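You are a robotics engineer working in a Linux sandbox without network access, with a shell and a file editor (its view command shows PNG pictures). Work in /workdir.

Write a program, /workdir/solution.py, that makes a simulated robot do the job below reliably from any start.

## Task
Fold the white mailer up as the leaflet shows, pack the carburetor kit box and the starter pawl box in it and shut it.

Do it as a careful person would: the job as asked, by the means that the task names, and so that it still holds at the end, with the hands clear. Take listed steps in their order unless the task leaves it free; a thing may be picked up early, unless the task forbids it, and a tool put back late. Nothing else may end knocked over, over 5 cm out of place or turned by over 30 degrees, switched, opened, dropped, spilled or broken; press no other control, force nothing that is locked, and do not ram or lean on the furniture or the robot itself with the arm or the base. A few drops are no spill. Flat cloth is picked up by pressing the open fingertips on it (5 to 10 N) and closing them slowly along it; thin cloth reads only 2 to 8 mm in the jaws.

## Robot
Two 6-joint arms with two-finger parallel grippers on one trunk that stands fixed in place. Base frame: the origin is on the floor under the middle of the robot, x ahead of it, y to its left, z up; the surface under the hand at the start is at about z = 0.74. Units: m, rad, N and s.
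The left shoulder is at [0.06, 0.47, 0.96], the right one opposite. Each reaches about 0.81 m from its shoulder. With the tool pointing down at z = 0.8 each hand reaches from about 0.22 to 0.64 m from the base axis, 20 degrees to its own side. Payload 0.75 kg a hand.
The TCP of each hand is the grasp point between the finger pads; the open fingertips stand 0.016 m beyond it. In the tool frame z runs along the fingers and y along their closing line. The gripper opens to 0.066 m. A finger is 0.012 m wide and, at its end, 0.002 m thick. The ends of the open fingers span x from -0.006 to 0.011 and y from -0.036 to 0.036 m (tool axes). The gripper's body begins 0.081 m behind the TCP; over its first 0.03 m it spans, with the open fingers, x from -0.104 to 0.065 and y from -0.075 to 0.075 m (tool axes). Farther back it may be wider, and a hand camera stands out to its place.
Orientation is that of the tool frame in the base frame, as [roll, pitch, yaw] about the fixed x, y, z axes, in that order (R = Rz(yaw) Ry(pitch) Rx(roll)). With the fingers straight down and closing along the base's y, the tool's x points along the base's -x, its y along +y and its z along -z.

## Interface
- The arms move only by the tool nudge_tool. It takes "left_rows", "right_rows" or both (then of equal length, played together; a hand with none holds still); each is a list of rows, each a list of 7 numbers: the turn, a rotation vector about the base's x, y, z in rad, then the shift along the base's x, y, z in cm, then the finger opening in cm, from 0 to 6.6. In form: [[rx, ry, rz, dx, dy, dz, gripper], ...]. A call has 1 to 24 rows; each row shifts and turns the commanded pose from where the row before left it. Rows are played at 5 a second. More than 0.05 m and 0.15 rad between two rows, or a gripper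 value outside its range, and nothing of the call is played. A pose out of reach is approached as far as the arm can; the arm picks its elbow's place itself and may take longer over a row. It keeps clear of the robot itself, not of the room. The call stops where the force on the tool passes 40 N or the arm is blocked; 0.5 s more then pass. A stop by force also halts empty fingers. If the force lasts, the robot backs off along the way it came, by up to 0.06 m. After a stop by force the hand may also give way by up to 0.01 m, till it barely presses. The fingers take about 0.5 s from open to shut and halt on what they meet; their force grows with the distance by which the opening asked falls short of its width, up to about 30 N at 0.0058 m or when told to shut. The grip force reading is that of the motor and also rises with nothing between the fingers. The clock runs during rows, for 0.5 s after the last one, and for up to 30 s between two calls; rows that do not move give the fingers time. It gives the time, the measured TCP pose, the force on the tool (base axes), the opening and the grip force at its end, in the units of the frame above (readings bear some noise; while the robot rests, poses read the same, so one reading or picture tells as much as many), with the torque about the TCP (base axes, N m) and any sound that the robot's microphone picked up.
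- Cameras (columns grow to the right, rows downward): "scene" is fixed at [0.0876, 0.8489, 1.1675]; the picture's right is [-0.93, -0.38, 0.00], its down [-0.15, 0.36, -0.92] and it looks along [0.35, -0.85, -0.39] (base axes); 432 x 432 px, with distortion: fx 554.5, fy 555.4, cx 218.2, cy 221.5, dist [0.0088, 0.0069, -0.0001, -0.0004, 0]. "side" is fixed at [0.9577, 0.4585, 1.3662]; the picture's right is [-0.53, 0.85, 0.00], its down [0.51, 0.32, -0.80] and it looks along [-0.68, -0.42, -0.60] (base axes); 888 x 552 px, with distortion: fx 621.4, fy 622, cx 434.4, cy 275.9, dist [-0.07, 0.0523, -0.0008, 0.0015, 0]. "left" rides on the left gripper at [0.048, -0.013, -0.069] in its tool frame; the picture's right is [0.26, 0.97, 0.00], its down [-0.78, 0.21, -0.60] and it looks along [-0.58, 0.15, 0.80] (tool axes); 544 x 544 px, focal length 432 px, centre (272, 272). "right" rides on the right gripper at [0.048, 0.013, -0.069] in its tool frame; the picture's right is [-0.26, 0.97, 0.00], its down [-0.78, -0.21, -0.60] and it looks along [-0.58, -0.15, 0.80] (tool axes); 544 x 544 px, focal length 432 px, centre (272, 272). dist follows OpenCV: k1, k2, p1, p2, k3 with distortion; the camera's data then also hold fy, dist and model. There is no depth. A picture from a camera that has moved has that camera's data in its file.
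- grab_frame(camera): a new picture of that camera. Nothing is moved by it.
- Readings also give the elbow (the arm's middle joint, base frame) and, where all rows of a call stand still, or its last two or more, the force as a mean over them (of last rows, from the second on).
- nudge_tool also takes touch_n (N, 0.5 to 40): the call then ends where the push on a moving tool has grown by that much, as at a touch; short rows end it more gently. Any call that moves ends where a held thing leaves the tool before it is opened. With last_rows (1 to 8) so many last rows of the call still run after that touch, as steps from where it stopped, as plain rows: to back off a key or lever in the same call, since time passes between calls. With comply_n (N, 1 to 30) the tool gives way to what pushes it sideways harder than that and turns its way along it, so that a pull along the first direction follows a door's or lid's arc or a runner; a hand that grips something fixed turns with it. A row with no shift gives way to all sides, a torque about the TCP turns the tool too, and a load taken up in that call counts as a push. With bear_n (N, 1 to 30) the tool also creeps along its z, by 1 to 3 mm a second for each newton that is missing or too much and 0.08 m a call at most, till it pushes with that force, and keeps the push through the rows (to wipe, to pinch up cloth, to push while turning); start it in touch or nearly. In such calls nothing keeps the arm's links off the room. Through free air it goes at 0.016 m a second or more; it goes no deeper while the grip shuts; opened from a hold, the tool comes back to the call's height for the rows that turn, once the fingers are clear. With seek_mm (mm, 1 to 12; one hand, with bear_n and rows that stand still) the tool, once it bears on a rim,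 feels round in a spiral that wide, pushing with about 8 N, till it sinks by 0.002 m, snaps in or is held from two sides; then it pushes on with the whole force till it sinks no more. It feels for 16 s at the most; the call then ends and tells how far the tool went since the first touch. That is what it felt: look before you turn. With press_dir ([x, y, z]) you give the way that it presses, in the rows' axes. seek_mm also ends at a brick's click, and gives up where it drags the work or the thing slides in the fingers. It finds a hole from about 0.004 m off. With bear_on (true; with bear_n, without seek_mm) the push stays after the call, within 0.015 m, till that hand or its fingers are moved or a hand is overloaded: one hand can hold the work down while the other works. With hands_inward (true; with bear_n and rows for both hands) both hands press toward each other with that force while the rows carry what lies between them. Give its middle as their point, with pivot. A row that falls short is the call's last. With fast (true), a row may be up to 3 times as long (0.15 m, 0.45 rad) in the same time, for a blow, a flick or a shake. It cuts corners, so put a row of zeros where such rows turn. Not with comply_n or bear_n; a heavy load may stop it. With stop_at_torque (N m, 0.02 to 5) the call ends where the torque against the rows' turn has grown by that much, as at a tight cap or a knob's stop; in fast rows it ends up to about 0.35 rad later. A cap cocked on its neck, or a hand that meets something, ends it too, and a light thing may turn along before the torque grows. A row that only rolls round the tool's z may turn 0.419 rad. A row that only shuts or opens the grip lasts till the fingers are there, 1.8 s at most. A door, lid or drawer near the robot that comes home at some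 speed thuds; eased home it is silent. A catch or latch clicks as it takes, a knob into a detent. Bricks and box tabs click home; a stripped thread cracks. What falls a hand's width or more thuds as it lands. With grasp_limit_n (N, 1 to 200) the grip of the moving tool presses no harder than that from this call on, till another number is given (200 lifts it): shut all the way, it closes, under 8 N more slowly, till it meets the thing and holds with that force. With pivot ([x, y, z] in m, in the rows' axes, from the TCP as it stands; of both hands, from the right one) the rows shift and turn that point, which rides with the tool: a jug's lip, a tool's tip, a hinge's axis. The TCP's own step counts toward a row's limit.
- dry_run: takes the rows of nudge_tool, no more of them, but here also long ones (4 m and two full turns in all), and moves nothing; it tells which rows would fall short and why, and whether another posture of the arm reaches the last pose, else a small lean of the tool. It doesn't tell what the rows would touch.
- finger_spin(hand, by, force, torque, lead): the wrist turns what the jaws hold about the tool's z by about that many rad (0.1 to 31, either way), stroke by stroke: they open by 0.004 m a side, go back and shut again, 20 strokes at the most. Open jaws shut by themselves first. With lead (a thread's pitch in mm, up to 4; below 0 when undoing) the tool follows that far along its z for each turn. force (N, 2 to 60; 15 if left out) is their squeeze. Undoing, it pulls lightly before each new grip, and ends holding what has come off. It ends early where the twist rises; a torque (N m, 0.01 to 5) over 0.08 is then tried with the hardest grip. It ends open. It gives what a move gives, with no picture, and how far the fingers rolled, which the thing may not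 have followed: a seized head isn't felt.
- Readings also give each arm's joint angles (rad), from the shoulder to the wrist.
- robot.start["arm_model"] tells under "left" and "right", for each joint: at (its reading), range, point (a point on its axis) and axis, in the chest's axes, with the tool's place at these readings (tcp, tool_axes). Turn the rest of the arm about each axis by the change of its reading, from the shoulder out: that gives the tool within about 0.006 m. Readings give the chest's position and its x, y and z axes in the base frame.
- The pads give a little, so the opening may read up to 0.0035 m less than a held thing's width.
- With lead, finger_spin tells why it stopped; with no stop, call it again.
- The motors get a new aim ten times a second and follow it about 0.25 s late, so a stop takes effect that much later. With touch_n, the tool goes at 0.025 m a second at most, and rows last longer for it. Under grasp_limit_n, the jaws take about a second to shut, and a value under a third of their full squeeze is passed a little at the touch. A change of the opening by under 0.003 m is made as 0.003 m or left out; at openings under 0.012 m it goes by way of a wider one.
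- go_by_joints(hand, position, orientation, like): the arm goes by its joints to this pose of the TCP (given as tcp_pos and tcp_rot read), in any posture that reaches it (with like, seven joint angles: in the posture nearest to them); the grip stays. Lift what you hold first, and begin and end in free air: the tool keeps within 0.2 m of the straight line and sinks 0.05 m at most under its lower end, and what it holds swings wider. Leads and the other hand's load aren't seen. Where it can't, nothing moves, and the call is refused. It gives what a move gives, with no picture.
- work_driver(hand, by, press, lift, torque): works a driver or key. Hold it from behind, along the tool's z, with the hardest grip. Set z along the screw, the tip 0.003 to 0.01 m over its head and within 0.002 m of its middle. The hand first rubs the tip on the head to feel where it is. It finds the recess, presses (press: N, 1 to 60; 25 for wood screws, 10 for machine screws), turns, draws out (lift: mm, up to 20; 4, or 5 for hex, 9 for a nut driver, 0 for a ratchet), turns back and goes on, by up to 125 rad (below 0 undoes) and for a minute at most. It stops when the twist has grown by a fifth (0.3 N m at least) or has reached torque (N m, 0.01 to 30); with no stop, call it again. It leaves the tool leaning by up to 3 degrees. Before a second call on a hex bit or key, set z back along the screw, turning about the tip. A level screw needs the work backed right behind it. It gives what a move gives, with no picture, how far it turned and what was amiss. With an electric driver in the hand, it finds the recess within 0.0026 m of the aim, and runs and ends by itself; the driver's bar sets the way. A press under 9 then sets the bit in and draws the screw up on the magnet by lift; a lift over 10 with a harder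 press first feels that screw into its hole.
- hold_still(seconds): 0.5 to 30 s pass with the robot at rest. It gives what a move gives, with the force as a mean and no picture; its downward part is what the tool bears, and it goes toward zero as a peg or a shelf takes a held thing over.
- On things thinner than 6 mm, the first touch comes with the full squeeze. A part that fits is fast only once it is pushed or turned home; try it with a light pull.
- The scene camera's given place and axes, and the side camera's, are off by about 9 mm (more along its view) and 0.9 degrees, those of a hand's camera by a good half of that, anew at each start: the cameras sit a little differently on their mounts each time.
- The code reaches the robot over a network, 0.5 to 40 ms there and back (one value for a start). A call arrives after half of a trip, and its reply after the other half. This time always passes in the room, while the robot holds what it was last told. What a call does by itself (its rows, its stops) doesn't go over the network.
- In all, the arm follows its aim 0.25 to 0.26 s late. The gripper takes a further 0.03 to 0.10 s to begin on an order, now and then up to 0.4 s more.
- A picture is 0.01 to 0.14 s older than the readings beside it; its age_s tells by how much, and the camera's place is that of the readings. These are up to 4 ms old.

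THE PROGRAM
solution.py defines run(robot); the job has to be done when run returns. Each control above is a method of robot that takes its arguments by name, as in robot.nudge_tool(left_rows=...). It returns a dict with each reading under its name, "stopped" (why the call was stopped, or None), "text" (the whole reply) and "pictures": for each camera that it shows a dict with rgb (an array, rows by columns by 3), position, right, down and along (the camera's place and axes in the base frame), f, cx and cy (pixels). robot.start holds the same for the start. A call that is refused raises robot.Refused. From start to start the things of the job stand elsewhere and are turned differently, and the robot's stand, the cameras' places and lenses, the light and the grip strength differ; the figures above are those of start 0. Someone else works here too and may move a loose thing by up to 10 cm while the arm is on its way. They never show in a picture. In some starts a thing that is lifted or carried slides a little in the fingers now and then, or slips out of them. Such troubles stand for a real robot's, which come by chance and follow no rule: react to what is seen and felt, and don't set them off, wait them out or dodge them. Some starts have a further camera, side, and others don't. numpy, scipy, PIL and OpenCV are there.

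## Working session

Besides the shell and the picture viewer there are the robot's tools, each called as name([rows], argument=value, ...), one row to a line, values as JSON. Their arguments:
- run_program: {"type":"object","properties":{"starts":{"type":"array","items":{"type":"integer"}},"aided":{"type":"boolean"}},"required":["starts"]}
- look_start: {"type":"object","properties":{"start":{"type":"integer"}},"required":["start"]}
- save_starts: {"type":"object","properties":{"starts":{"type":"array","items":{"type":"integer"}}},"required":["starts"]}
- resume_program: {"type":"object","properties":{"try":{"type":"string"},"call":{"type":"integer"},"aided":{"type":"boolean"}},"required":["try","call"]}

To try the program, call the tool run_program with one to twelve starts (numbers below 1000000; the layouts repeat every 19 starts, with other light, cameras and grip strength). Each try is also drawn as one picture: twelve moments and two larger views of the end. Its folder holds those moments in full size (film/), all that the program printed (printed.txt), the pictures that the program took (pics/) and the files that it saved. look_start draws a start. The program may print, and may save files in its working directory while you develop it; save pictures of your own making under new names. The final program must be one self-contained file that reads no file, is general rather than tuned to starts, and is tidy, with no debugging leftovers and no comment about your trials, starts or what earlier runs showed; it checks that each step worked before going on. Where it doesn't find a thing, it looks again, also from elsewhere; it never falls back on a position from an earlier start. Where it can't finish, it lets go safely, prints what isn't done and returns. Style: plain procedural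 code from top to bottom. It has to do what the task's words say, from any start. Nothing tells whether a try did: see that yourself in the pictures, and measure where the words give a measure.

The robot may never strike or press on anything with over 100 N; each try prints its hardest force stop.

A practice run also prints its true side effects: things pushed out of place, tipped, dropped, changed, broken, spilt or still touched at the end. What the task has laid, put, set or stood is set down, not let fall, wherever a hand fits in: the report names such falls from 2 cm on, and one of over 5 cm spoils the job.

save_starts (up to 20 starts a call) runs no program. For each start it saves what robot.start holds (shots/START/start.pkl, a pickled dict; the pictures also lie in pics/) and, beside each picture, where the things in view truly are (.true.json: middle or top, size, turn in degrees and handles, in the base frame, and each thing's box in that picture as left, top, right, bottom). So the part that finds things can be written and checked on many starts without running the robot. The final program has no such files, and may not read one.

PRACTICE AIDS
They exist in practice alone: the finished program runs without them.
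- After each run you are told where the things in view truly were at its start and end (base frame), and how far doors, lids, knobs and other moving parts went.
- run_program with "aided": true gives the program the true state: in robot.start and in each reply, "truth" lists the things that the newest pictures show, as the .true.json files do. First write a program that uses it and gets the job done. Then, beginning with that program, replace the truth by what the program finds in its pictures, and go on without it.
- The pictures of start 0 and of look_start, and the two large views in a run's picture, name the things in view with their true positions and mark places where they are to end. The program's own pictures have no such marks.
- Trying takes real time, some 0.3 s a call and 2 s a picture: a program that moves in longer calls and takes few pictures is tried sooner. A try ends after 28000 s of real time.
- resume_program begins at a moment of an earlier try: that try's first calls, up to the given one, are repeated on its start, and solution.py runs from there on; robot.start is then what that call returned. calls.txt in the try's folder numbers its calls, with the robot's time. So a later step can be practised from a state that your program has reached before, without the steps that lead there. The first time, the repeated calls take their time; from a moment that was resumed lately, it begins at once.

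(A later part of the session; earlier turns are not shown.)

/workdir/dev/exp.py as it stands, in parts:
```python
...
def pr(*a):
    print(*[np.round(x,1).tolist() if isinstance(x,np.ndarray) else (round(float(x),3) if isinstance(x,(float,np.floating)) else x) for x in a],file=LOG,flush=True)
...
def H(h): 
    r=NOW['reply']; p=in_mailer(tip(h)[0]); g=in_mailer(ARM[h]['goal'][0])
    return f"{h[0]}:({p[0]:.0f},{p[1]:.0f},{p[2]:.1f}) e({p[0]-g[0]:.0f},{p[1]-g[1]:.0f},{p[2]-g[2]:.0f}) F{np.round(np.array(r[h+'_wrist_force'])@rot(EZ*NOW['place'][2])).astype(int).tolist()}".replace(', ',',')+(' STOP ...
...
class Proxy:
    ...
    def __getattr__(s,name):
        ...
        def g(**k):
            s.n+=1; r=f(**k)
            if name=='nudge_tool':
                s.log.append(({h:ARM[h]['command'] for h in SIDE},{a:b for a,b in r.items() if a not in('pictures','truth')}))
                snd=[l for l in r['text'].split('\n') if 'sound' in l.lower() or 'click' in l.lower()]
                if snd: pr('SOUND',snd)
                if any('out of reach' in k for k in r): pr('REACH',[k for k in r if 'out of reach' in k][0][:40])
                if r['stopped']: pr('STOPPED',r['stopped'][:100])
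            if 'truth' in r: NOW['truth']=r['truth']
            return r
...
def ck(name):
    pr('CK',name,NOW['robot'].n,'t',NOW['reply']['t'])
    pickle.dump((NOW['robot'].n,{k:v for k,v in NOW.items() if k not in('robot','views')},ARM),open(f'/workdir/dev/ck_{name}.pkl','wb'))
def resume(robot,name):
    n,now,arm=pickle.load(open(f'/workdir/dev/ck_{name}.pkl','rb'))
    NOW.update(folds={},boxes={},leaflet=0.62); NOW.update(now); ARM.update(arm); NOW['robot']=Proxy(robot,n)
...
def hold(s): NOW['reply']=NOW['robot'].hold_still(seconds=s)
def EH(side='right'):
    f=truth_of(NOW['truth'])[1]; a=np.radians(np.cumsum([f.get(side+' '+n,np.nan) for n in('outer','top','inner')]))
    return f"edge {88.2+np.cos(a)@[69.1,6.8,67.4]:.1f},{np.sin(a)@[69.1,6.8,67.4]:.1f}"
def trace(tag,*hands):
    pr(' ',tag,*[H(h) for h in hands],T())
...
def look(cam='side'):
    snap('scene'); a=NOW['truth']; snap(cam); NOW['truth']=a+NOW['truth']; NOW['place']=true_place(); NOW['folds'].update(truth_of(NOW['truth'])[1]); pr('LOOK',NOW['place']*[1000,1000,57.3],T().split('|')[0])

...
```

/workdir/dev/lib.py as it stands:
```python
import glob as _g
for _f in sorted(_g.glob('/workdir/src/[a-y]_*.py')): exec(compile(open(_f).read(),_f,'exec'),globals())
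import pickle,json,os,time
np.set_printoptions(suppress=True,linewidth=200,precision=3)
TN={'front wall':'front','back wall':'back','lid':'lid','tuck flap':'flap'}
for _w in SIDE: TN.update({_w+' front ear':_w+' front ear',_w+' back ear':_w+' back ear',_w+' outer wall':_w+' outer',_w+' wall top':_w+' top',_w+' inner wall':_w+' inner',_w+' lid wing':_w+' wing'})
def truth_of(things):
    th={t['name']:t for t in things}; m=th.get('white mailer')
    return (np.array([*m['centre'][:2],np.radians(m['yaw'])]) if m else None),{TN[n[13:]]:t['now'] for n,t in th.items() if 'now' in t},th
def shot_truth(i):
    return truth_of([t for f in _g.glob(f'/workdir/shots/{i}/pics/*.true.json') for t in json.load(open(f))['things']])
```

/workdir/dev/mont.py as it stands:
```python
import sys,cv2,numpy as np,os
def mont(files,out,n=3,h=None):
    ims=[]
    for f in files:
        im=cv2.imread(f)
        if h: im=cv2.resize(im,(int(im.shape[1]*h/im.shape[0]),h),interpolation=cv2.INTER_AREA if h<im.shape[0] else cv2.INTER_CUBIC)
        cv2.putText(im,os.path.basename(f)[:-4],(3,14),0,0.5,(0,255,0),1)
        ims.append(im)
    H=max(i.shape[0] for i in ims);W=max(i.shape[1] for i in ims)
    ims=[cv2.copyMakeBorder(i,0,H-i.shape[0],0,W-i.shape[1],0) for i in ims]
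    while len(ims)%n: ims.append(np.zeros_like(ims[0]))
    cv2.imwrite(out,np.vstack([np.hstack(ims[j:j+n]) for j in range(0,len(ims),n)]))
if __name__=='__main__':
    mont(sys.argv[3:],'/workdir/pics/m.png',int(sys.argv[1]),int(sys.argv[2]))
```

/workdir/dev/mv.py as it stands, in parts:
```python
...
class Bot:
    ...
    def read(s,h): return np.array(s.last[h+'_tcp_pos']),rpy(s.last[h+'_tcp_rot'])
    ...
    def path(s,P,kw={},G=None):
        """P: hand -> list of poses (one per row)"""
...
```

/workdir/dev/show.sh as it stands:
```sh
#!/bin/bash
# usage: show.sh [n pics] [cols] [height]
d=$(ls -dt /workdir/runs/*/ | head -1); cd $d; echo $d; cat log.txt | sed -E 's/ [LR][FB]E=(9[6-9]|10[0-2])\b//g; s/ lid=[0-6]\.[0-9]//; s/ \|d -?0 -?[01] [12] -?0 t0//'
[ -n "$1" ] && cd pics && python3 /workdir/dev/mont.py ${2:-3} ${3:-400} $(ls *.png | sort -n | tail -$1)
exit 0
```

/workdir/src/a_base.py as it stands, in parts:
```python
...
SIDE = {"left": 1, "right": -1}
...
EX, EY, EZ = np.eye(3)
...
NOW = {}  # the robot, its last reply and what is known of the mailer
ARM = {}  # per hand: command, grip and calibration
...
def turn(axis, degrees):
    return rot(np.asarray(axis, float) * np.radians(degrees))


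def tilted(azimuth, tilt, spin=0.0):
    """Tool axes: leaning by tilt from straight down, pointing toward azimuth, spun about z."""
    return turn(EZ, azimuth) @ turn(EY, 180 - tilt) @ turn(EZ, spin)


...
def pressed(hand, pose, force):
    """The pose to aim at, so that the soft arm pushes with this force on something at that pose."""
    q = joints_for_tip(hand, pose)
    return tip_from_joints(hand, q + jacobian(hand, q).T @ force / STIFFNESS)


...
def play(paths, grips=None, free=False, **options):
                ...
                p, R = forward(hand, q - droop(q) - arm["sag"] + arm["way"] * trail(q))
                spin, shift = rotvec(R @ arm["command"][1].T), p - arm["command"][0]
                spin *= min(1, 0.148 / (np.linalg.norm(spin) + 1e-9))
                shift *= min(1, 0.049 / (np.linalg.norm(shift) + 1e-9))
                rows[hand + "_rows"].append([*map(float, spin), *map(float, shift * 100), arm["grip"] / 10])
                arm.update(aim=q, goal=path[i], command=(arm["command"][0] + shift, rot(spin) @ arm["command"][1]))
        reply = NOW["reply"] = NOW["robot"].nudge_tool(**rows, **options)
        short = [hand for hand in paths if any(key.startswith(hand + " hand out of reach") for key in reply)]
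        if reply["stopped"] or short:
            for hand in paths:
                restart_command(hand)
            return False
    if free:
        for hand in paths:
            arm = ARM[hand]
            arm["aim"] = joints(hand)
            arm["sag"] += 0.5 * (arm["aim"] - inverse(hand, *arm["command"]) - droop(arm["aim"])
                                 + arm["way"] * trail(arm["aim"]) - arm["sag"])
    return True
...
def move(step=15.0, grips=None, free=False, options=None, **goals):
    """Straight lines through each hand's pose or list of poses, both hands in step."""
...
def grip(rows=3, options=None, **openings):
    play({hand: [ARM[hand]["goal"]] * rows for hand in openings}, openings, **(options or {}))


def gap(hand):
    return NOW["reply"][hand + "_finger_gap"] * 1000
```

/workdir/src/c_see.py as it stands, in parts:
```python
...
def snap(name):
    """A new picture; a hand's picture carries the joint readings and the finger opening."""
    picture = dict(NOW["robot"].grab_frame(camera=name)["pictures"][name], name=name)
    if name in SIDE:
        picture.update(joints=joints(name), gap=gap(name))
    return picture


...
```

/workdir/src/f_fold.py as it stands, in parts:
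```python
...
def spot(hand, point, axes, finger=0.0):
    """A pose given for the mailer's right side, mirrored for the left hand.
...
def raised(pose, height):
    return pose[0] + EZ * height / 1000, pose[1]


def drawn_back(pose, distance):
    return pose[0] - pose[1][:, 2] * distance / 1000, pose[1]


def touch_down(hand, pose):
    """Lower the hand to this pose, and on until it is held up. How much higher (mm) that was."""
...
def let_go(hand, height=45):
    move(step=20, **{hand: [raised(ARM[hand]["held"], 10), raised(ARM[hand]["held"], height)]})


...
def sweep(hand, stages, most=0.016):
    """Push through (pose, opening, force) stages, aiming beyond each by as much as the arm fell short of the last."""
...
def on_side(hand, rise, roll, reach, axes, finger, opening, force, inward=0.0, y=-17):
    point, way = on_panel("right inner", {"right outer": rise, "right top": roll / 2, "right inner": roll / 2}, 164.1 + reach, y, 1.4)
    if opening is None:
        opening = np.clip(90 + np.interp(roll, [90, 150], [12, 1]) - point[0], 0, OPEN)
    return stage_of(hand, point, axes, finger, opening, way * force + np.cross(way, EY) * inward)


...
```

```bash
cd /workdir; sed -i "s/pr('STOPPED',r\['stopped'\]\[:100\])/pr('STOPPED',r['stopped'][:NOW.get('stoplen',100)])/" dev/exp.py
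cat > solution.py <<'E'
import sys
sys.path.insert(0,'/workdir/dev')
from exp import *
def run(robot):
    resume(robot,'rright'); NOW['stoplen']=700; hand='right'
    def axes(tilt): return turn(EX, 8) @ tilted(180, tilt, -90)
    def stage(rise, roll, reach, tilt, opening, force): return on_side(hand, rise, roll, reach, axes(tilt), -1, opening, force, y=-2)
    start = stage(38, 20, 52, 12, 20, 0)[0]
    start = (start[0] + (spot(hand, (12, 0, 0), axes(0))[0] - at(0, 0, 0)), start[1])
    fly(hand, start, 20)
    lib.trace=lambda *a:None
    sweep(hand, [stage(*figures) for figures in ((62, 30, 52, 15, 20, 1.5), (88, 36, 52, 18, 20, 2), (92, 55, 50, 20, 30, 3),
                                                 (92, 76, 50, 18, None, 3.5), (92, 98, 50, 14, None, 3), (91, 120, 49, 11, None, 3),
                                                 (90, 145, 48, 8, None, 2))])
    ck('p0'); trace('p0','left','right')
    s=stage(90, 165, 48, 5, None, 1); sweep(hand,[s]); trace('p1','left','right')
    pinch = spot(hand, (85, -2, 24), axes(2))
    move(step=6, grips={hand: 0}, **{hand: pinch}); trace(('pinch',gap(hand)),'left','right')
    for f in (10,20,30):
        p=tip(hand); move(step=4,right=pressed(hand,(p[0],pinch[1]),-EZ*f)); trace((f,gap(hand)),'left','right')
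    snap('side'); snap('right'); snap('left')
    grip(right=30); trace('open','right'); move(right=drawn_back(pinch,80)); trace('out','right'); look()
E
```

```text
(no output)
```

resume_program(try="038_start15", call=242, aided=true)

```text
start 15: the program ran to its end; ended at 468 s after 21 calls; force stops 0; side effects: none; picture: runs/039_start15/film.png
truly, at the start (base frame, m): white mailer middle [0.347, -0.027, 0.741], turned -86.0 degrees; carburetor kit box middle [0.329, 0.338, 0.749], turned 42.0 degrees; white mailer inside top [0.351, -0.026, 0.743], turned -86.0 degrees; starter pawl box middle [0.292, -0.367, 0.75], turned -39.0 degrees; white mailer right wall top middle [0.358, -0.187, 0.741], turned to -0.0 degrees (shut 90.0, open 0.0); white mailer right outer wall middle [0.356, -0.149, 0.741], turned to -0.0 degrees (shut 90.0, open 0.0); white mailer right inner wall middle [0.361, -0.224, 0.741], turned to -0.0 degrees (shut 90.0, open 0.0); white mailer right back ear middle [0.439, -0.128, 0.741], turned to 0.0 degrees (shut 90.0, open 0.0); white mailer right front ear middle [0.27, -0.14, 0.741], turned to -0.0 degrees (shut 90.0, open 0.0); white mailer right lid wing middle [0.523, -0.117, 0.741], turned to 0.0 degrees (shut 90.0, open 0.0); white mailer left wall top middle [0.335, 0.134, 0.741], turned to -0.0 degrees (shut 90.0, open 0.0); white mailer left inner wall middle [0.333, 0.171, 0.741], turned to -0.0 degrees (shut 90.0, open 0.0); white mailer left outer wall middle [0.338, 0.096, 0.741], turned to -0.0 degrees (shut 90.0, open 0.0); white mailer back wall middle [0.433, -0.02, 0.741], turned to -0.0 degrees (shut 90.0, open 0.0); white mailer left front ear middle [0.255, 0.075, 0.741],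 turned to -0.0 degrees (shut 90.0, open 0.0); white mailer front wall middle [0.261, -0.033, 0.741], turned to 0.0 degrees (shut 90.0, open 0.0)
truly, at the end (base frame, m): white mailer middle [0.369, -0.034, 0.741], turned -93.0 degrees; carburetor kit box middle [0.329, 0.338, 0.749], turned 42.0 degrees; white mailer inside top [0.373, -0.034, 0.743], turned -93.0 degrees; starter pawl box middle [0.292, -0.367, 0.75], turned -39.0 degrees; white mailer left outer wall middle [0.376, 0.089, 0.742], turned to 0.2 degrees (shut 90.0, open 0.0); white mailer left back ear middle [0.41, 0.045, 0.778], turned to 99.2 degrees (shut 90.0, open 0.0); white mailer left front ear middle [0.337, 0.049, 0.778], turned to 99.2 degrees (shut 90.0, open 0.0); white mailer left wall top middle [0.378, 0.126, 0.742], turned to 0.7 degrees (shut 90.0, open 0.0); white mailer right inner wall middle [0.364, -0.134, 0.817], turned to 65.2 degrees (shut 90.0, open 0.0); white mailer left inner wall middle [0.38, 0.163, 0.742], turned to 0.0 degrees (shut 90.0, open 0.0); white mailer right lid wing middle [0.434, -0.14, 0.858], turned to 1.3 degrees (shut 90.0, open 0.0); white mailer right front ear middle [0.328, -0.117, 0.778], turned to 89.9 degrees (shut 90.0, open 0.0); white mailer lid middle [0.44, -0.038, 0.859], turned to 4.7 degrees (shut 90.0, open 0.0); white mailer right wall top middle [0.362, -0.165, 0.8], turned to 37.1 degrees (shut 90.0, open 0.0); white mailer right back ear middle [0.4, -0.121, 0.778], turned to 89.9 degrees (shut 90.0, open 0.0); white mailer right outer wall middle [0.363, -0.144, 0.769], turned to 52.4 degrees (shut 90.0, open 0.0)
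truly, parts that move: white mailer right wall top turns from 90 (shut) to 0 (open) degrees: -0 at the start, -0 to 71.3 on the way, 37.1 at the end; white mailer right outer wall turns from 90 (shut) to 0 (open) degrees: -0 at the start, -0 to 93.1 on the way, 52.4 at the end; white mailer right inner wall turns from 90 (shut) to 0 (open) degrees: -0 at the start, -0 to 115.7 on the way, 65.2 at the end; white mailer right back ear turns from 90 (shut) to 0 (open) degrees: 0 at the start, 0 to 100.5 on the way, 89.9 at the end; white mailer right front ear turns from 90 (shut) to 0 (open) degrees: -0 at the start, -0 to 104.1 on the way, 89.9 at the end; white mailer right lid wing turns from 90 (shut) to 0 (open) degrees: 0 at the start, 0 to 1.3 on the way, 1.3 at the end; white mailer left wall top turns from 90 (shut) to 0 (open) degrees: -0 at the start, -0 to 0.9 on the way, 0.7 at the end; white mailer left inner wall turns from 90 (shut) to 0 (open) degrees: -0 at the start, -0 to -0 on the way, 0 at the end
```

```bash
cd /workdir; dev/show.sh 5 3 420
```

```text
/workdir/runs/039_start15/
CK p0 251 t 457.4
  p0 l:(-80,1,4.4) e(20,17,28) F[3,1,24] r:(72,1,32.6) e(-3,1,3) F[5,-2,4] RI=74 RO=92 RT=70 front=78 back=80
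STOPPED stopped in row 2 (right hand): the held thing left the tool; the commanded pose is now the measured one
  p1 l:(-81,1,5.0) e(18,17,29) F[-2,0,3] STOP stopped in row 2 (right hand): the held thing left the tool; r:(78,2,27.3) e(0,0,0) F[2,-2,1] STOP stopped in row 2 (right hand): the held thing left the tool; RI=97 RO=90 RT=67 RFE=93 RBE=93 front=77 back=80 |d -1 -0 1 0 t0
  ('pinch', 8.6) l:(-81,1,5.9) e(19,17,30) F[-1,-1,5] r:(82,2,30.8) e(-3,4,7) F[6,-2,-1] RI=112 RO=90 RT=68 RFE=90 RBE=90 front=78 back=80 |d -3 -0 3 0 t1
  (10, 8.4) l:(-80,1,6.0) e(19,17,30) F[-1,0,1] r:(84,1,28.2) e(-6,4,9) F[5,-5,1] RI=113 RO=90 RT=67 RFE=90 RBE=90 front=78 back=80 |d -2 -1 2 0 t1
  (20, 8.4) l:(-80,1,6.0) e(19,17,30) F[-1,0,0] r:(84,1,26.7) e(-15,10,21) F[-6,4,13] RI=114 RO=90 RT=66 RFE=90 RBE=90 front=78 back=80 |d -2 -1 2 0 t0
  (30, 8.4) l:(-80,1,6.0) e(19,17,30) F[0,0,2] r:(84,1,26.5) e(-23,15,34) F[-5,3,23] RI=116 RO=90 RT=64 RFE=90 RBE=90 front=78 back=80 |d -2 -1 2 0 t0
  open r:(100,-9,3.3) e(-7,5,10) F[0,-1,3] RO=89 RI=105 RFE=89 RBE=89 RT=57 front=78 back=79 |d 23 -5 1 1 t0
  out r:(81,-8,113.4) e(-7,5,10) F[-1,0,-4] RI=65 RFE=90 RT=37 RBE=90 RO=55 |d 26 -3 1 1 t0
LOOK [360.8, -32.2, -93.2] RI=65 RFE=90 RT=37 RBE=90 RO=52 
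```

View /workdir/pics/m.png

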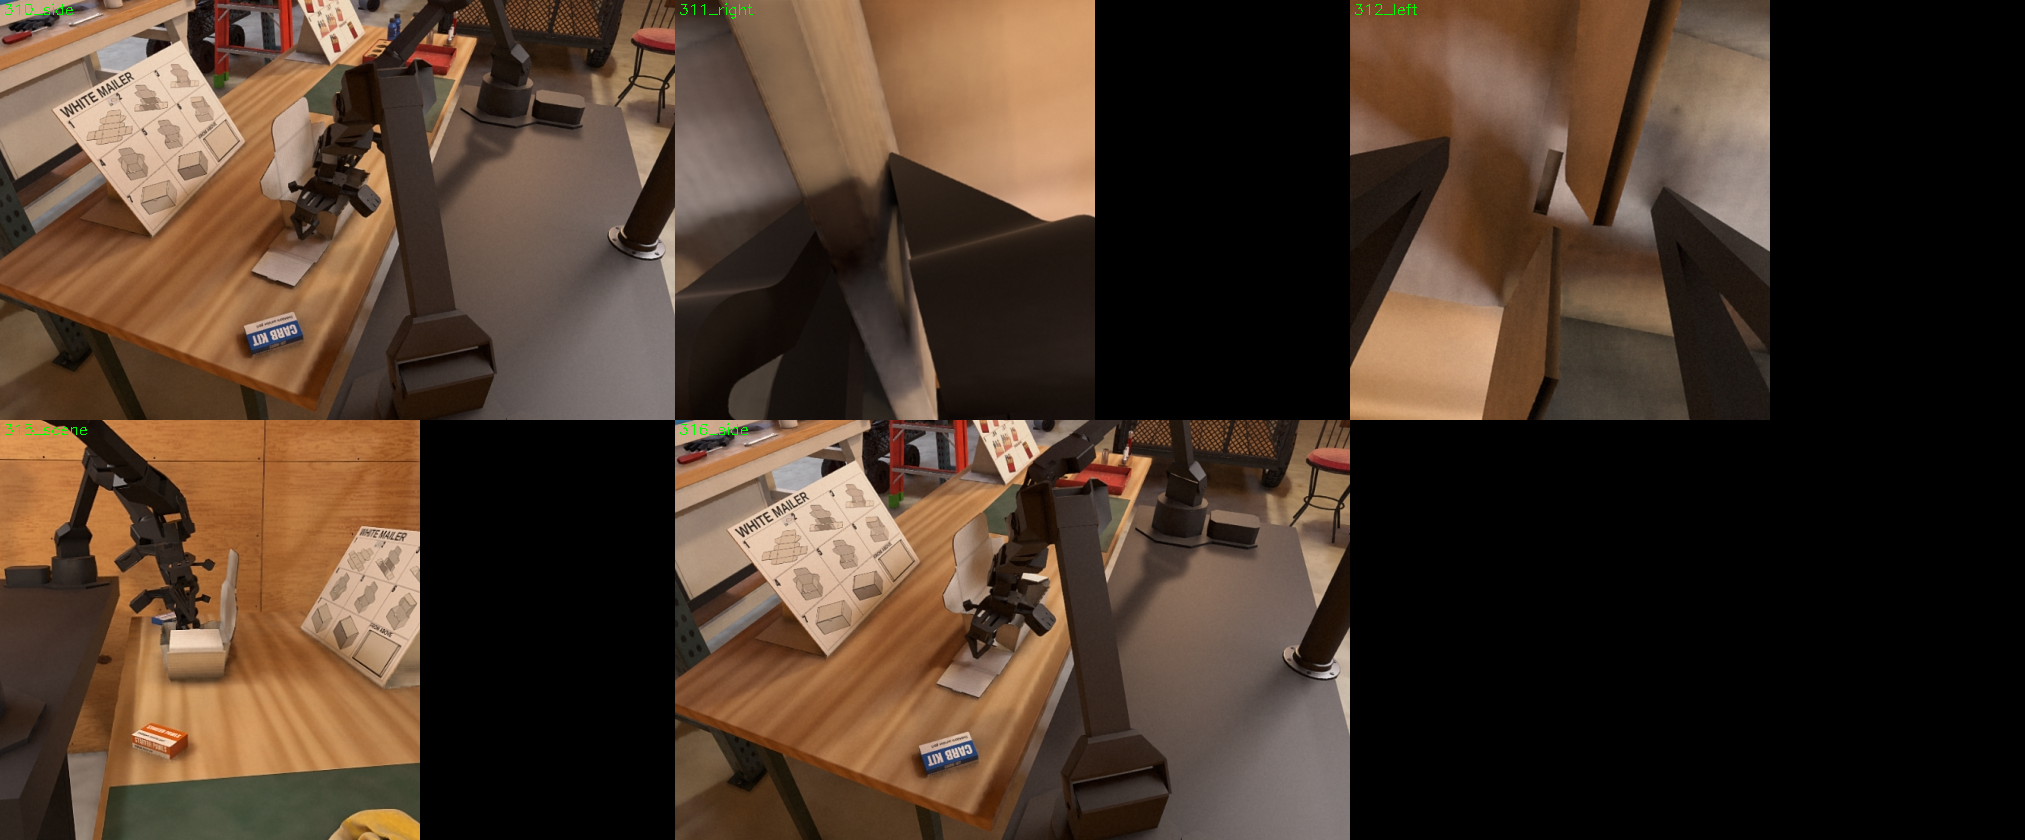

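```bash
cd /workdir; python3 - <<'E'
s=open('src/a_base.py').read()
s=s.replace('''        if reply["stopped"] or short:
            for hand in paths:
''','''        if reply["stopped"] or short:
            for hand in SIDE if reply["stopped"] else paths:
''')
open('src/a_base.py','w').write(s)
E
cat > solution.py <<'E'
import sys
sys.path.insert(0,'/workdir/dev')
from exp import *
def run(robot):
    resume(robot,'rright'); NOW['stoplen']=60; hand='right'
    def axes(tilt): return turn(EX, 16) @ tilted(180, tilt, -90)
    def stage(rise, roll, reach, tilt, opening, force): return on_side(hand, rise, roll, reach, axes(tilt), -1, opening, force, y=-2)
    start = stage(38, 20, 52, 12, 20, 0)[0]
    start = (start[0] + (spot(hand, (12, 0, 0), axes(0))[0] - at(0, 0, 0)), start[1])
    fly(hand, start, 20)
    sweep(hand, [stage(*figures) for figures in ((62, 30, 52, 15, 20, 1.5), (88, 36, 52, 18, 20, 2), (92, 55, 50, 20, 30, 3),
                                                 (92, 76, 50, 18, None, 3.5))])
    let_go('left',90); NOW['folds'].update({'right outer':92,'right top':64,'right inner':10})
    pose=spot('left',(76,0,66),tilted(180,55,0))
    fly('left',raised(pose,30),66); h=touch_down('left',pose); pr(h); pose=ARM['left']['held']=raised(pose,h)
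    move(step=4,left=pressed('left',pose,-EZ*9)); trace('on','left','right')
    for g in (56,46,36): move(grips={'left':g},left=pressed('left',raised(pose,(g-66)*0.2),-EZ*10)); trace(g,'left')
    ck('p0'); snap('left'); snap('side')
    sweep(hand, [stage(*figures) for figures in ((92, 98, 50, 14, None, 3), (91, 120, 49, 11, None, 3),(90, 145, 48, 8, None, 2),(90, 165, 48, 5, None, 1))])
    pinch = spot(hand, (85, -2, 24), axes(2))
    move(step=6, grips={hand: 0}, **{hand: pinch}); trace(('pinch',gap(hand)),'left','right')
    grip(right=30); trace('open','right'); move(right=drawn_back(pinch,80)); trace('out','right'); let_go('left'); look()
E
```

```text
(no output)
```

resume_program(try="038_start15", call=242, aided=true)

```text
start 15: the program ran to its end; ended at 481 s after 29 calls; force stops 0; side effects: none; picture: runs/040_start15/film.png
truly, at the start (base frame, m): white mailer middle [0.347, -0.027, 0.741], turned -86.0 degrees; carburetor kit box middle [0.329, 0.338, 0.749], turned 42.0 degrees; white mailer inside top [0.351, -0.026, 0.743], turned -86.0 degrees; starter pawl box middle [0.292, -0.367, 0.75], turned -39.0 degrees; white mailer right wall top middle [0.358, -0.187, 0.741], turned to -0.0 degrees (shut 90.0, open 0.0); white mailer right outer wall middle [0.356, -0.149, 0.741], turned to -0.0 degrees (shut 90.0, open 0.0); white mailer right inner wall middle [0.361, -0.224, 0.741], turned to -0.0 degrees (shut 90.0, open 0.0); white mailer right back ear middle [0.439, -0.128, 0.741], turned to 0.0 degrees (shut 90.0, open 0.0); white mailer right front ear middle [0.27, -0.14, 0.741], turned to -0.0 degrees (shut 90.0, open 0.0); white mailer right lid wing middle [0.523, -0.117, 0.741], turned to 0.0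 degrees (shut 90.0, open 0.0); white mailer left wall top middle [0.335, 0.134, 0.741], turned to -0.0 degrees (shut 90.0, open 0.0); white mailer left inner wall middle [0.333, 0.171, 0.741], turned to -0.0 degrees (shut 90.0, open 0.0); white mailer left outer wall middle [0.338, 0.096, 0.741], turned to -0.0 degrees (shut 90.0, open 0.0); white mailer back wall middle [0.433, -0.02, 0.741], turned to -0.0 degrees (shut 90.0, open 0.0); white mailer left front ear middle [0.255, 0.075, 0.741], turned to -0.0 degrees (shut 90.0, open 0.0); white mailer front wall middle [0.261, -0.033, 0.741], turned to 0.0 degrees (shut 90.0, open 0.0)
truly, at the end (base frame, m): white mailer middle [0.373, -0.005, 0.741], turned -95.0 degrees; carburetor kit box middle [0.329, 0.338, 0.749], turned 42.0 degrees; white mailer inside top [0.377, -0.006, 0.743], turned -95.0 degrees; starter pawl box middle [0.292, -0.367, 0.75], turned -39.0 degrees; white mailer right inner wall middle [0.365, -0.103, 0.823], turned to 35.7 degrees (shut 90.0, open 0.0); white mailer left lid wing middle [0.447, 0.091, 0.859], turned to 0.2 degrees (shut 90.0, open 0.0); white mailer right wall top middle [0.362, -0.132, 0.801], turned to 55.7 degrees (shut 90.0, open 0.0); white mailer right front ear middle [0.331, -0.087, 0.778], turned to 89.3 degrees (shut 90.0, open 0.0); white mailer right lid wing middle [0.428, -0.113, 0.859], turned to 1.3 degrees (shut 90.0, open 0.0); white mailer right outer wall middle [0.364, -0.113, 0.77], turned to 54.6 degrees (shut 90.0, open 0.0); white mailer left front ear middle [0.346, 0.081, 0.778], turned to 94.7 degrees (shut 90.0, open 0.0); white mailer left back ear middle [0.414, 0.075, 0.777], turned to 93.1 degrees (shut 90.0, open 0.0); white mailer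 right back ear middle [0.399, -0.093, 0.777], turned to 88.2 degrees (shut 90.0, open 0.0); white mailer lid middle [0.438, -0.011, 0.86], turned to 4.4 degrees (shut 90.0, open 0.0); white mailer front wall middle [0.316, 0.0, 0.775], turned to 80.2 degrees (shut 90.0, open 0.0); white mailer tuck flap middle [0.443, -0.011, 0.94], turned to 0.0 degrees (shut 90.0, open 0.0)
truly, parts that move: white mailer right wall top turns from 90 (shut) to 0 (open) degrees: -0 at the start, -0 to 96.6 on the way, 55.7 at the end; white mailer right outer wall turns from 90 (shut) to 0 (open) degrees: -0 at the start, -0 to 92.1 on the way, 54.6 at the end; white mailer right inner wall turns from 90 (shut) to 0 (open) degrees: -0 at the start, -0 to 68.8 on the way, 35.7 at the end; white mailer right back ear turns from 90 (shut) to 0 (open) degrees: 0 at the start, 0 to 101.3 on the way, 88.2 at the end; white mailer right front ear turns from 90 (shut) to 0 (open) degrees: -0 at the start, -0 to 99.8 on the way, 89.3 at the end; white mailer right lid wing turns from 90 (shut) to 0 (open) degrees: 0 at the start, 0 to 1.3 on the way, 1.3 at the end; white mailer left wall top turns from 90 (shut) to 0 (open) degrees: -0 at the start, -0 to 0.9 on the way, 0.9 at the end; white mailer left inner wall turns from 90 (shut) to 0 (open) degrees: -0 at the start, -0 to -0 on the way, -0 at the end
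```

```bash
cd /workdir; dev/show.sh 4 2 400
```

```text
/workdir/runs/040_start15/
  20 r:(130,-1,119.4) e(2,1,-0) F[5,-3,1] RT=28 front=77 back=80 RO=64
  20 r:(71,-2,117.9) e(2,1,1) F[6,-3,0] RT=33 RO=89 front=77 back=80
  30 r:(55,-2,99.0) e(0,1,2) F[5,-2,3] RI=7 RT=49 RO=92 front=77 back=80
  66 r:(64,-0,77.4) e(-2,0,4) F[-1,0,4] RT=64 RI=11 RO=92 front=77 back=80
4.765
  on l:(-74,0,70.8) e(7,5,13) F[4,5,3] r:(67,-1,74.3) e(0,-0,1) F[-1,0,2] RT=68 RI=10 RO=91 LBE=90 LFE=92 front=76 back=78
  56 l:(-75,0,68.8) e(6,5,15) F[-3,-3,16] RT=68 RI=10 LFE=90 RO=91 LBE=88 front=80 back=77
  46 l:(-75,0,67.1) e(7,5,15) F[-3,-4,14] RT=69 RI=10 LFE=90 LBE=89 RO=91 front=84
  36 l:(-76,-0,64.7) e(6,5,15) F[-4,-3,13] RT=69 RI=10 LFE=90 LBE=89 RO=90 front=88
CK p0 259 t 470.9
  66 r:(66,-0,58.0) e(-1,0,3) F[6,-2,2] RT=88 RI=10 RO=91 LFE=90 LBE=90 front=88 back=85
  58 r:(68,-1,44.2) e(-3,-1,3) F[6,-2,4] RI=37 RT=83 RO=90 LFE=90 LBE=90 front=88 back=85
  39 r:(71,-0,33.0) e(-4,-1,4) F[4,-2,3] RI=47 RO=90 RT=95 RFE=95 RBE=92 LFE=93 LBE=92 front=89 back=85 |d -2 -1 1 0 t0
  23 r:(76,-0,28.3) e(-6,1,6) F[3,-2,4] RI=65 RO=90 RFE=91 RT=97 RBE=89 LFE=94 LBE=93 front=89 back=85 |d -4 -0 1 0 t0
  ('pinch', 21.3) l:(-75,1,64.6) e(7,6,15) F[-3,-2,11] r:(77,-2,28.8) e(-8,-0,5) F[2,-1,3] RI=69 RO=89 RFE=89 RT=94 RBE=89 LFE=95 LBE=93 front=89 back=85 |d -3 -0 2 -1 t0
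  open r:(80,-2,27.3) e(-5,-0,3) F[4,-1,2] RO=89 RI=67 RFE=89 RT=96 RBE=89 LFE=95 LBE=93 front=89 back=85 |d -3 -0 1 -1 t0
  out r:(87,-23,102.5) e(-1,1,2) F[-2,1,-4] RI=36 LFE=95 LBE=93 RT=56 RFE=89 RO=55 RBE=88 front=89 back=85 |d -3 -1 1 -1 t0
LOOK [364.8, -3.2, -95.2] RI=36 RT=56 RFE=89 RO=55 LFE=95 LBE=93 RBE=88 front=80 
```

```bash
cd /workdir; cat > solution.py <<'E'
import sys
sys.path.insert(0,'/workdir/dev')
from exp import *
def run(robot):
    resume(robot,'p0'); NOW['stoplen']=60; hand='right'
    def axes(tilt): return turn(EX, 16) @ tilted(180, tilt, -90)
    def stage(rise, roll, reach, tilt, opening, force): return on_side(hand, rise, roll, reach, axes(tilt), -1, opening, force, y=-2)
    tr=lib.trace; lib.trace=lambda *a:None
    sweep(hand, [stage(*figures) for figures in ((92, 98, 50, 14, None, 3), (91, 120, 52, 11, None, 3),(90, 145, 56, 8, None, 2))])
    ck('p1')
    pinch = spot(hand, (80, -2, 16), axes(2))
    move(step=6, grips={hand: 28}, **{hand: pinch}); trace(('pre',gap(hand)),'right')
    grip(6,right=0); trace(('pinch',gap(hand),NOW['reply']['right_grip_force']),'right')
    hold(3); trace(('pinch',gap(hand)),'right')
    for z in (4,8,0,-8):
        move(step=3,right=spot(hand,(84,-2,16+z),axes(2))); trace((z,gap(hand)),'right')
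    grip(right=30); trace('open','right'); move(right=drawn_back(pinch,80)); trace('out','right'); let_go('left'); look()
E
```

```text
(no output)
```

resume_program(try="040_start15", call=259, aided=true)

```text
start 15: the program ran to its end; ended at 490 s after 15 calls; force stops 0; side effects: none; picture: runs/041_start15/film.png
truly, at the start (base frame, m): white mailer middle [0.347, -0.027, 0.741], turned -86.0 degrees; carburetor kit box middle [0.329, 0.338, 0.749], turned 42.0 degrees; white mailer inside top [0.351, -0.026, 0.743], turned -86.0 degrees; starter pawl box middle [0.292, -0.367, 0.75], turned -39.0 degrees; white mailer right wall top middle [0.358, -0.187, 0.741], turned to -0.0 degrees (shut 90.0, open 0.0); white mailer right outer wall middle [0.356, -0.149, 0.741], turned to -0.0 degrees (shut 90.0, open 0.0); white mailer right inner wall middle [0.361, -0.224, 0.741], turned to -0.0 degrees (shut 90.0, open 0.0); white mailer right back ear middle [0.439, -0.128, 0.741], turned to 0.0 degrees (shut 90.0, open 0.0); white mailer right front ear middle [0.27, -0.14, 0.741], turned to -0.0 degrees (shut 90.0, open 0.0); white mailer right lid wing middle [0.523, -0.117, 0.741], turned to 0.0 degrees (shut 90.0, open 0.0); white mailer left wall top middle [0.335, 0.134, 0.741], turned to -0.0 degrees (shut 90.0, open 0.0); white mailer left inner wall middle [0.333, 0.171, 0.741], turned to -0.0 degrees (shut 90.0, open 0.0); white mailer left outer wall middle [0.338, 0.096, 0.741], turned to -0.0 degrees (shut 90.0, open 0.0); white mailer back wall middle [0.433, -0.02, 0.741], turned to -0.0 degrees (shut 90.0, open 0.0); white mailer left front ear middle [0.255, 0.075, 0.741], turned to -0.0 degrees (shut 90.0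, open 0.0); white mailer front wall middle [0.261, -0.033, 0.741], turned to 0.0 degrees (shut 90.0, open 0.0)
truly, at the end (base frame, m): white mailer middle [0.374, -0.006, 0.741], turned -95.0 degrees; carburetor kit box middle [0.329, 0.338, 0.749], turned 42.0 degrees; white mailer inside top [0.378, -0.007, 0.743], turned -95.0 degrees; starter pawl box middle [0.292, -0.367, 0.75], turned -39.0 degrees; white mailer right inner wall middle [0.365, -0.102, 0.81], turned to 64.8 degrees (shut 90.0, open 0.0); white mailer left lid wing middle [0.446, 0.09, 0.859], turned to 0.5 degrees (shut 90.0, open 0.0); white mailer right front ear middle [0.332, -0.088, 0.778], turned to 89.2 degrees (shut 90.0, open 0.0); white mailer right wall top middle [0.363, -0.136, 0.8], turned to 50.2 degrees (shut 90.0, open 0.0); white mailer right outer wall middle [0.364, -0.115, 0.769], turned to 52.2 degrees (shut 90.0, open 0.0); white mailer right lid wing middle [0.429, -0.114, 0.859], turned to 1.3 degrees (shut 90.0, open 0.0); white mailer right back ear middle [0.4, -0.094, 0.777], turned to 88.1 degrees (shut 90.0, open 0.0); white mailer left front ear middle [0.346, 0.08, 0.778], turned to 93.6 degrees (shut 90.0, open 0.0); white mailer left back ear middle [0.414, 0.075, 0.777], turned to 92.6 degrees (shut 90.0, open 0.0); white mailer lid middle [0.438, -0.012, 0.86], turned to 4.4 degrees (shut 90.0, open 0.0); white mailer front wall middle [0.317, -0.001, 0.775], turned to 80.3 degrees (shut 90.0, open 0.0); white mailer tuck flap middle [0.443, -0.012, 0.94], turned to 0.0 degrees (shut 90.0, open 0.0)
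truly, parts that move: white mailer right wall top turns from 90 (shut) to 0 (open) degrees: -0 at the start, -0 to 95.8 on the way, 50.2 at the end; white mailer right outer wall turns from 90 (shut) to 0 (open) degrees: -0 at the start, -0 to 92.1 on the way, 52.2 at the end; white mailer right inner wall turns from 90 (shut) to 0 (open) degrees: -0 at the start, -0 to 111.3 on the way, 64.8 at the end; white mailer right back ear turns from 90 (shut) to 0 (open) degrees: 0 at the start, 0 to 101.3 on the way, 88.1 at the end; white mailer right front ear turns from 90 (shut) to 0 (open) degrees: -0 at the start, -0 to 99.8 on the way, 89.2 at the end; white mailer right lid wing turns from 90 (shut) to 0 (open) degrees: 0 at the start, 0 to 1.3 on the way, 1.3 at the end; white mailer left wall top turns from 90 (shut) to 0 (open) degrees: -0 at the start, -0 to 0.9 on the way, 0.8 at the end; white mailer left inner wall turns from 90 (shut) to 0 (open) degrees: -0 at the start, -0 to -0 on the way, -0 at the end
```

```bash
cd /workdir; dev/show.sh
```

```text
/workdir/runs/041_start15/
CK p1 262 t 474.5
  ('pre', 26.200000000000003) r:(75,-2,20.0) e(-5,-0,4) F[3,-2,3] RI=67 RO=89 RFE=90 RT=96 RBE=90 LFE=94 LBE=93 front=89 back=85 |d -3 -0 1 0 t0
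  ('pinch', 8.4, 27.0) r:(81,-0,19.3) e(1,2,3) F[5,-3,8] RO=90 RI=111 RFE=90 RT=69 RBE=90 LFE=95 LBE=94 front=89 back=85 |d -5 1 1 -1 t0
  ('pinch', 8.4) r:(81,-0,19.3) e(1,2,3) F[5,-2,7] RO=90 RI=111 RFE=90 RT=69 RBE=90 LFE=95 LBE=94 front=89 back=85 |d -5 1 1 -1 t0
  (4, 8.4) r:(83,-2,19.4) e(-1,0,-1) F[-10,3,-6] RO=90 RI=111 RFE=90 RT=69 RBE=90 LFE=95 LBE=94 front=89 back=85 |d -3 -0 2 -1 t0
  (8, 8.4) r:(84,-2,21.3) e(-0,-0,-3) F[-9,4,-8] RO=90 RI=111 RFE=90 RT=69 RBE=90 LFE=94 LBE=93 front=89 back=85 |d -2 -0 2 -1 t1
  (0, 8.4) r:(84,-2,19.2) e(0,-0,3) F[1,-3,9] RO=90 RI=111 RFE=90 RT=69 RBE=90 LFE=94 LBE=92 front=89 back=85 |d -2 -0 1 -1 t0
  (-8, 8.4) r:(84,-2,19.0) e(-0,0,11) F[7,-7,22] RO=90 RI=111 RFE=90 RT=69 RBE=90 LFE=94 LBE=92 front=89 back=85 |d -2 -0 1 -1 t0
  open r:(84,-3,8.4) e(-0,-1,0) F[-2,1,3] RO=89 RI=100 RFE=89 RBE=90 RT=70 LFE=94 LBE=93 front=89 back=85 |d -2 -0 1 -1 t0
  out r:(84,-24,94.4) e(1,-0,2) F[0,0,-4] RI=65 LFE=95 LBE=93 RT=50 RFE=89 RO=52 RBE=88 front=89 back=85 |d -2 -0 2 -1 t0
LOOK [365.8, -4.2, -95.2] RI=65 RFE=89 RT=50 RO=52 RBE=88 LFE=94 LBE=93 front=80 
```

```bash
cd /workdir; cat > solution.py <<'E'
import sys
sys.path.insert(0,'/workdir/dev')
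from exp import *
def run(robot):
    resume(robot,'p1'); NOW['stoplen']=60; hand='right'
    def axes(tilt): return turn(EX, 16) @ tilted(180, tilt, -90)
    def tr(t): 
        f=truth_of(NOW['truth'])[1]; pr(t,gap(hand),NOW['reply']['right_grip_force'],[f.get('right '+k) for k in('outer','top','inner')],EH(),H(hand))
    pinch = spot(hand, (82, -2, 16), axes(0))
    move(step=6, grips={hand: 28}, **{hand: pinch}); tr('pre')
    grip(6,right=0); tr('pinch'); ck('p2')
    for n in (10,6,4,3,2,1):
        grip(6,dict(grasp_limit_n=n),right=0); tr(('lim',n))
    for g in (6,13,9,13,8,13,7,13,10):
        grip(8,dict(grasp_limit_n=200),right=g); tr(('g',g))
    grip(right=30); tr('open'); move(right=drawn_back(pinch,80)); trace('out','right'); let_go('left'); look()
E
```

```text
(no output)
```

resume_program(try="041_start15", call=262, aided=true)

```text
start 15: the program ran to its end; ended at 513 s after 22 calls; force stops 0; side effects: none; picture: runs/042_start15/film.png
truly, at the start (base frame, m): white mailer middle [0.347, -0.027, 0.741], turned -86.0 degrees; carburetor kit box middle [0.329, 0.338, 0.749], turned 42.0 degrees; white mailer inside top [0.351, -0.026, 0.743], turned -86.0 degrees; starter pawl box middle [0.292, -0.367, 0.75], turned -39.0 degrees; white mailer right wall top middle [0.358, -0.187, 0.741], turned to -0.0 degrees (shut 90.0, open 0.0); white mailer right outer wall middle [0.356, -0.149, 0.741], turned to -0.0 degrees (shut 90.0, open 0.0); white mailer right inner wall middle [0.361, -0.224, 0.741], turned to -0.0 degrees (shut 90.0, open 0.0); white mailer right back ear middle [0.439, -0.128, 0.741], turned to 0.0 degrees (shut 90.0, open 0.0); white mailer right front ear middle [0.27, -0.14, 0.741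], turned to -0.0 degrees (shut 90.0, open 0.0); white mailer right lid wing middle [0.523, -0.117, 0.741], turned to 0.0 degrees (shut 90.0, open 0.0); white mailer left wall top middle [0.335, 0.134, 0.741], turned to -0.0 degrees (shut 90.0, open 0.0); white mailer left inner wall middle [0.333, 0.171, 0.741], turned to -0.0 degrees (shut 90.0, open 0.0); white mailer left outer wall middle [0.338, 0.096, 0.741], turned to -0.0 degrees (shut 90.0, open 0.0); white mailer back wall middle [0.433, -0.02, 0.741], turned to -0.0 degrees (shut 90.0, open 0.0); white mailer left front ear middle [0.255, 0.075, 0.741], turned to -0.0 degrees (shut 90.0, open 0.0); white mailer front wall middle [0.261, -0.033, 0.741], turned to 0.0 degrees (shut 90.0, open 0.0)
truly, at the end (base frame, m): white mailer middle [0.375, -0.004, 0.741], turned -95.0 degrees; carburetor kit box middle [0.329, 0.338, 0.749], turned 42.0 degrees; white mailer inside top [0.379, -0.005, 0.743], turned -95.0 degrees; starter pawl box middle [0.292, -0.367, 0.75], turned -39.0 degrees; white mailer right wall top middle [0.367, -0.089, 0.811], turned to 78.5 degrees (shut 90.0, open 0.0); white mailer left lid wing middle [0.441, 0.092, 0.86], turned to 0.5 degrees (shut 90.0, open 0.0); white mailer right front ear middle [0.338, -0.086, 0.775], turned to 89.8 degrees (shut 90.0, open 0.0); white mailer right inner wall middle [0.367, -0.085, 0.778], turned to 100.8 degrees (shut 90.0, open 0.0); white mailer right outer wall middle [0.367, -0.093, 0.776], turned to 89.7 degrees (shut 90.0, open 0.0); white mailer right lid wing middle [0.423, -0.111, 0.86], turned to 1.2 degrees (shut 90.0, open 0.0); white mailer right back ear middle [0.399, -0.092, 0.776], turned to 89.9 degrees (shut 90.0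, open 0.0); white mailer left front ear middle [0.353, 0.081, 0.775], turned to 94.9 degrees (shut 90.0, open 0.0); white mailer left back ear middle [0.414, 0.076, 0.776], turned to 93.3 degrees (shut 90.0, open 0.0); white mailer lid middle [0.432, -0.01, 0.86], turned to 4.4 degrees (shut 90.0, open 0.0); white mailer front wall middle [0.323, 0.0, 0.776], turned to 88.4 degrees (shut 90.0, open 0.0); white mailer tuck flap middle [0.433, -0.01, 0.941], turned to 0.0 degrees (shut 90.0, open 0.0)
truly, parts that move: white mailer right wall top turns from 90 (shut) to 0 (open) degrees: -0 at the start, -0 to 95.8 on the way, 78.5 at the end; white mailer right outer wall turns from 90 (shut) to 0 (open) degrees: -0 at the start, -0 to 90.6 on the way, 89.7 at the end; white mailer right inner wall turns from 90 (shut) to 0 (open) degrees: -0 at the start, -0 to 110.7 on the way, 100.8 at the end; white mailer right back ear turns from 90 (shut) to 0 (open) degrees: 0 at the start, 0 to 101 on the way, 89.9 at the end; white mailer right front ear turns from 90 (shut) to 0 (open) degrees: -0 at the start, -0 to 99.8 on the way, 89.8 at the end; white mailer right lid wing turns from 90 (shut) to 0 (open) degrees: 0 at the start, 0 to 1.3 on the way, 1.2 at the end; white mailer left wall top turns from 90 (shut) to 0 (open) degrees: -0 at the start, -0 to 0.9 on the way, 0.8 at the end; white mailer left inner wall turns from 90 (shut) to 0 (open) degrees: -0 at the start, -0 to -0 on the way, -0 at the end
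```

```bash
cd /workdir; dev/show.sh
```

```text
/workdir/runs/042_start15/
pre 27.3 0.9 [89.2, 95.8, 66.7] edge 61.2,4.5 r:(76,-2,20.2) e(-6,-0,4) F[3,-1,3]
pinch 8.1 27.2 [90.0, 69.3, 110.7] edge 81.8,4.1 r:(81,-1,19.7) e(-1,1,4) F[7,-2,6]
CK p2 264 t 477.4
('lim', 10) 8.6 12.1 [90.0, 69.5, 110.6] edge 81.9,4.1 r:(81,-1,19.7) e(-1,1,4) F[6,-3,6]
('lim', 6) 8.9 6.0 [90.0, 70.3, 109.8] edge 81.9,4.0 r:(81,-0,19.6) e(-1,2,4) F[7,-4,6]
('lim', 4) 9.2 3.5 [90.3, 74.8, 105.3] edge 81.7,3.4 r:(81,-0,19.4) e(-1,2,3) F[2,-1,5]
('lim', 3) 9.2 3.5 [90.3, 75.7, 104.5] edge 81.8,3.3 r:(81,-0,19.2) e(-1,2,3) F[3,0,4]
('lim', 2) 9.2 3.9 [90.3, 75.8, 104.4] edge 81.8,3.3 r:(81,-0,19.0) e(-1,2,3) F[4,-1,4]
('lim', 1) 9.2 3.1 [89.8, 76.4, 103.9] edge 82.0,3.3 r:(81,-1,18.9) e(-1,1,3) F[6,-2,4]
('g', 6) 8.6 13.3 [89.9, 76.4, 103.9] edge 81.9,3.3 r:(81,-0,18.9) e(-1,2,3) F[5,-2,5]
('g', 13) 13.0 0.8 [90.1, 76.4, 102.9] edge 80.8,3.3 r:(79,-1,18.2) e(-3,1,2) F[2,0,2]
('g', 9) 9.2 3.4 [90.3, 77.2, 103.1] edge 81.9,3.2 r:(81,-1,18.0) e(-1,1,2) F[3,-1,4]
('g', 13) 13.2 0.1 [89.7, 77.0, 102.3] edge 80.8,3.3 r:(80,-1,17.9) e(-2,1,2) F[4,-3,2]
('g', 8) 8.6 16.2 [90.2, 78.1, 102.2] edge 81.9,3.1 r:(81,-1,17.7) e(-1,1,2) F[0,1,7]
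('g', 13) 12.7 0.2 [89.7, 77.8, 101.5] edge 80.7,3.2 r:(80,-2,17.8) e(-2,0,2) F[4,-1,2]
('g', 7) 8.4 17.3 [90.2, 78.4, 101.8] edge 81.8,3.0 r:(81,-2,17.5) e(-1,0,2) F[2,-1,6]
('g', 13) 13.8 0.8 [89.7, 78.1, 101.1] edge 80.6,3.1 r:(79,-1,17.6) e(-3,1,2) F[-1,0,1]
('g', 10) 9.7 1.4 [89.8, 78.6, 101.1] edge 81.2,3.1 r:(81,-1,16.9) e(-1,1,1) F[2,-1,2]
open 29.7 0.1 [89.7, 78.5, 100.8] edge 80.7,3.1 r:(81,-2,16.9) e(-1,0,1) F[3,-1,2]
  out r:(80,-24,95.1) e(-2,-0,2) F[0,1,-4] RT=78 LBE=94 RFE=90 RI=101 RO=90 RBE=90 front=89 |d -5 2 1 -1 t0
LOOK [366.8, -2.2, -95.2] RT=78 RFE=90 RI=101 RO=90 RBE=90 LFE=95 LBE=93 front=88 
```

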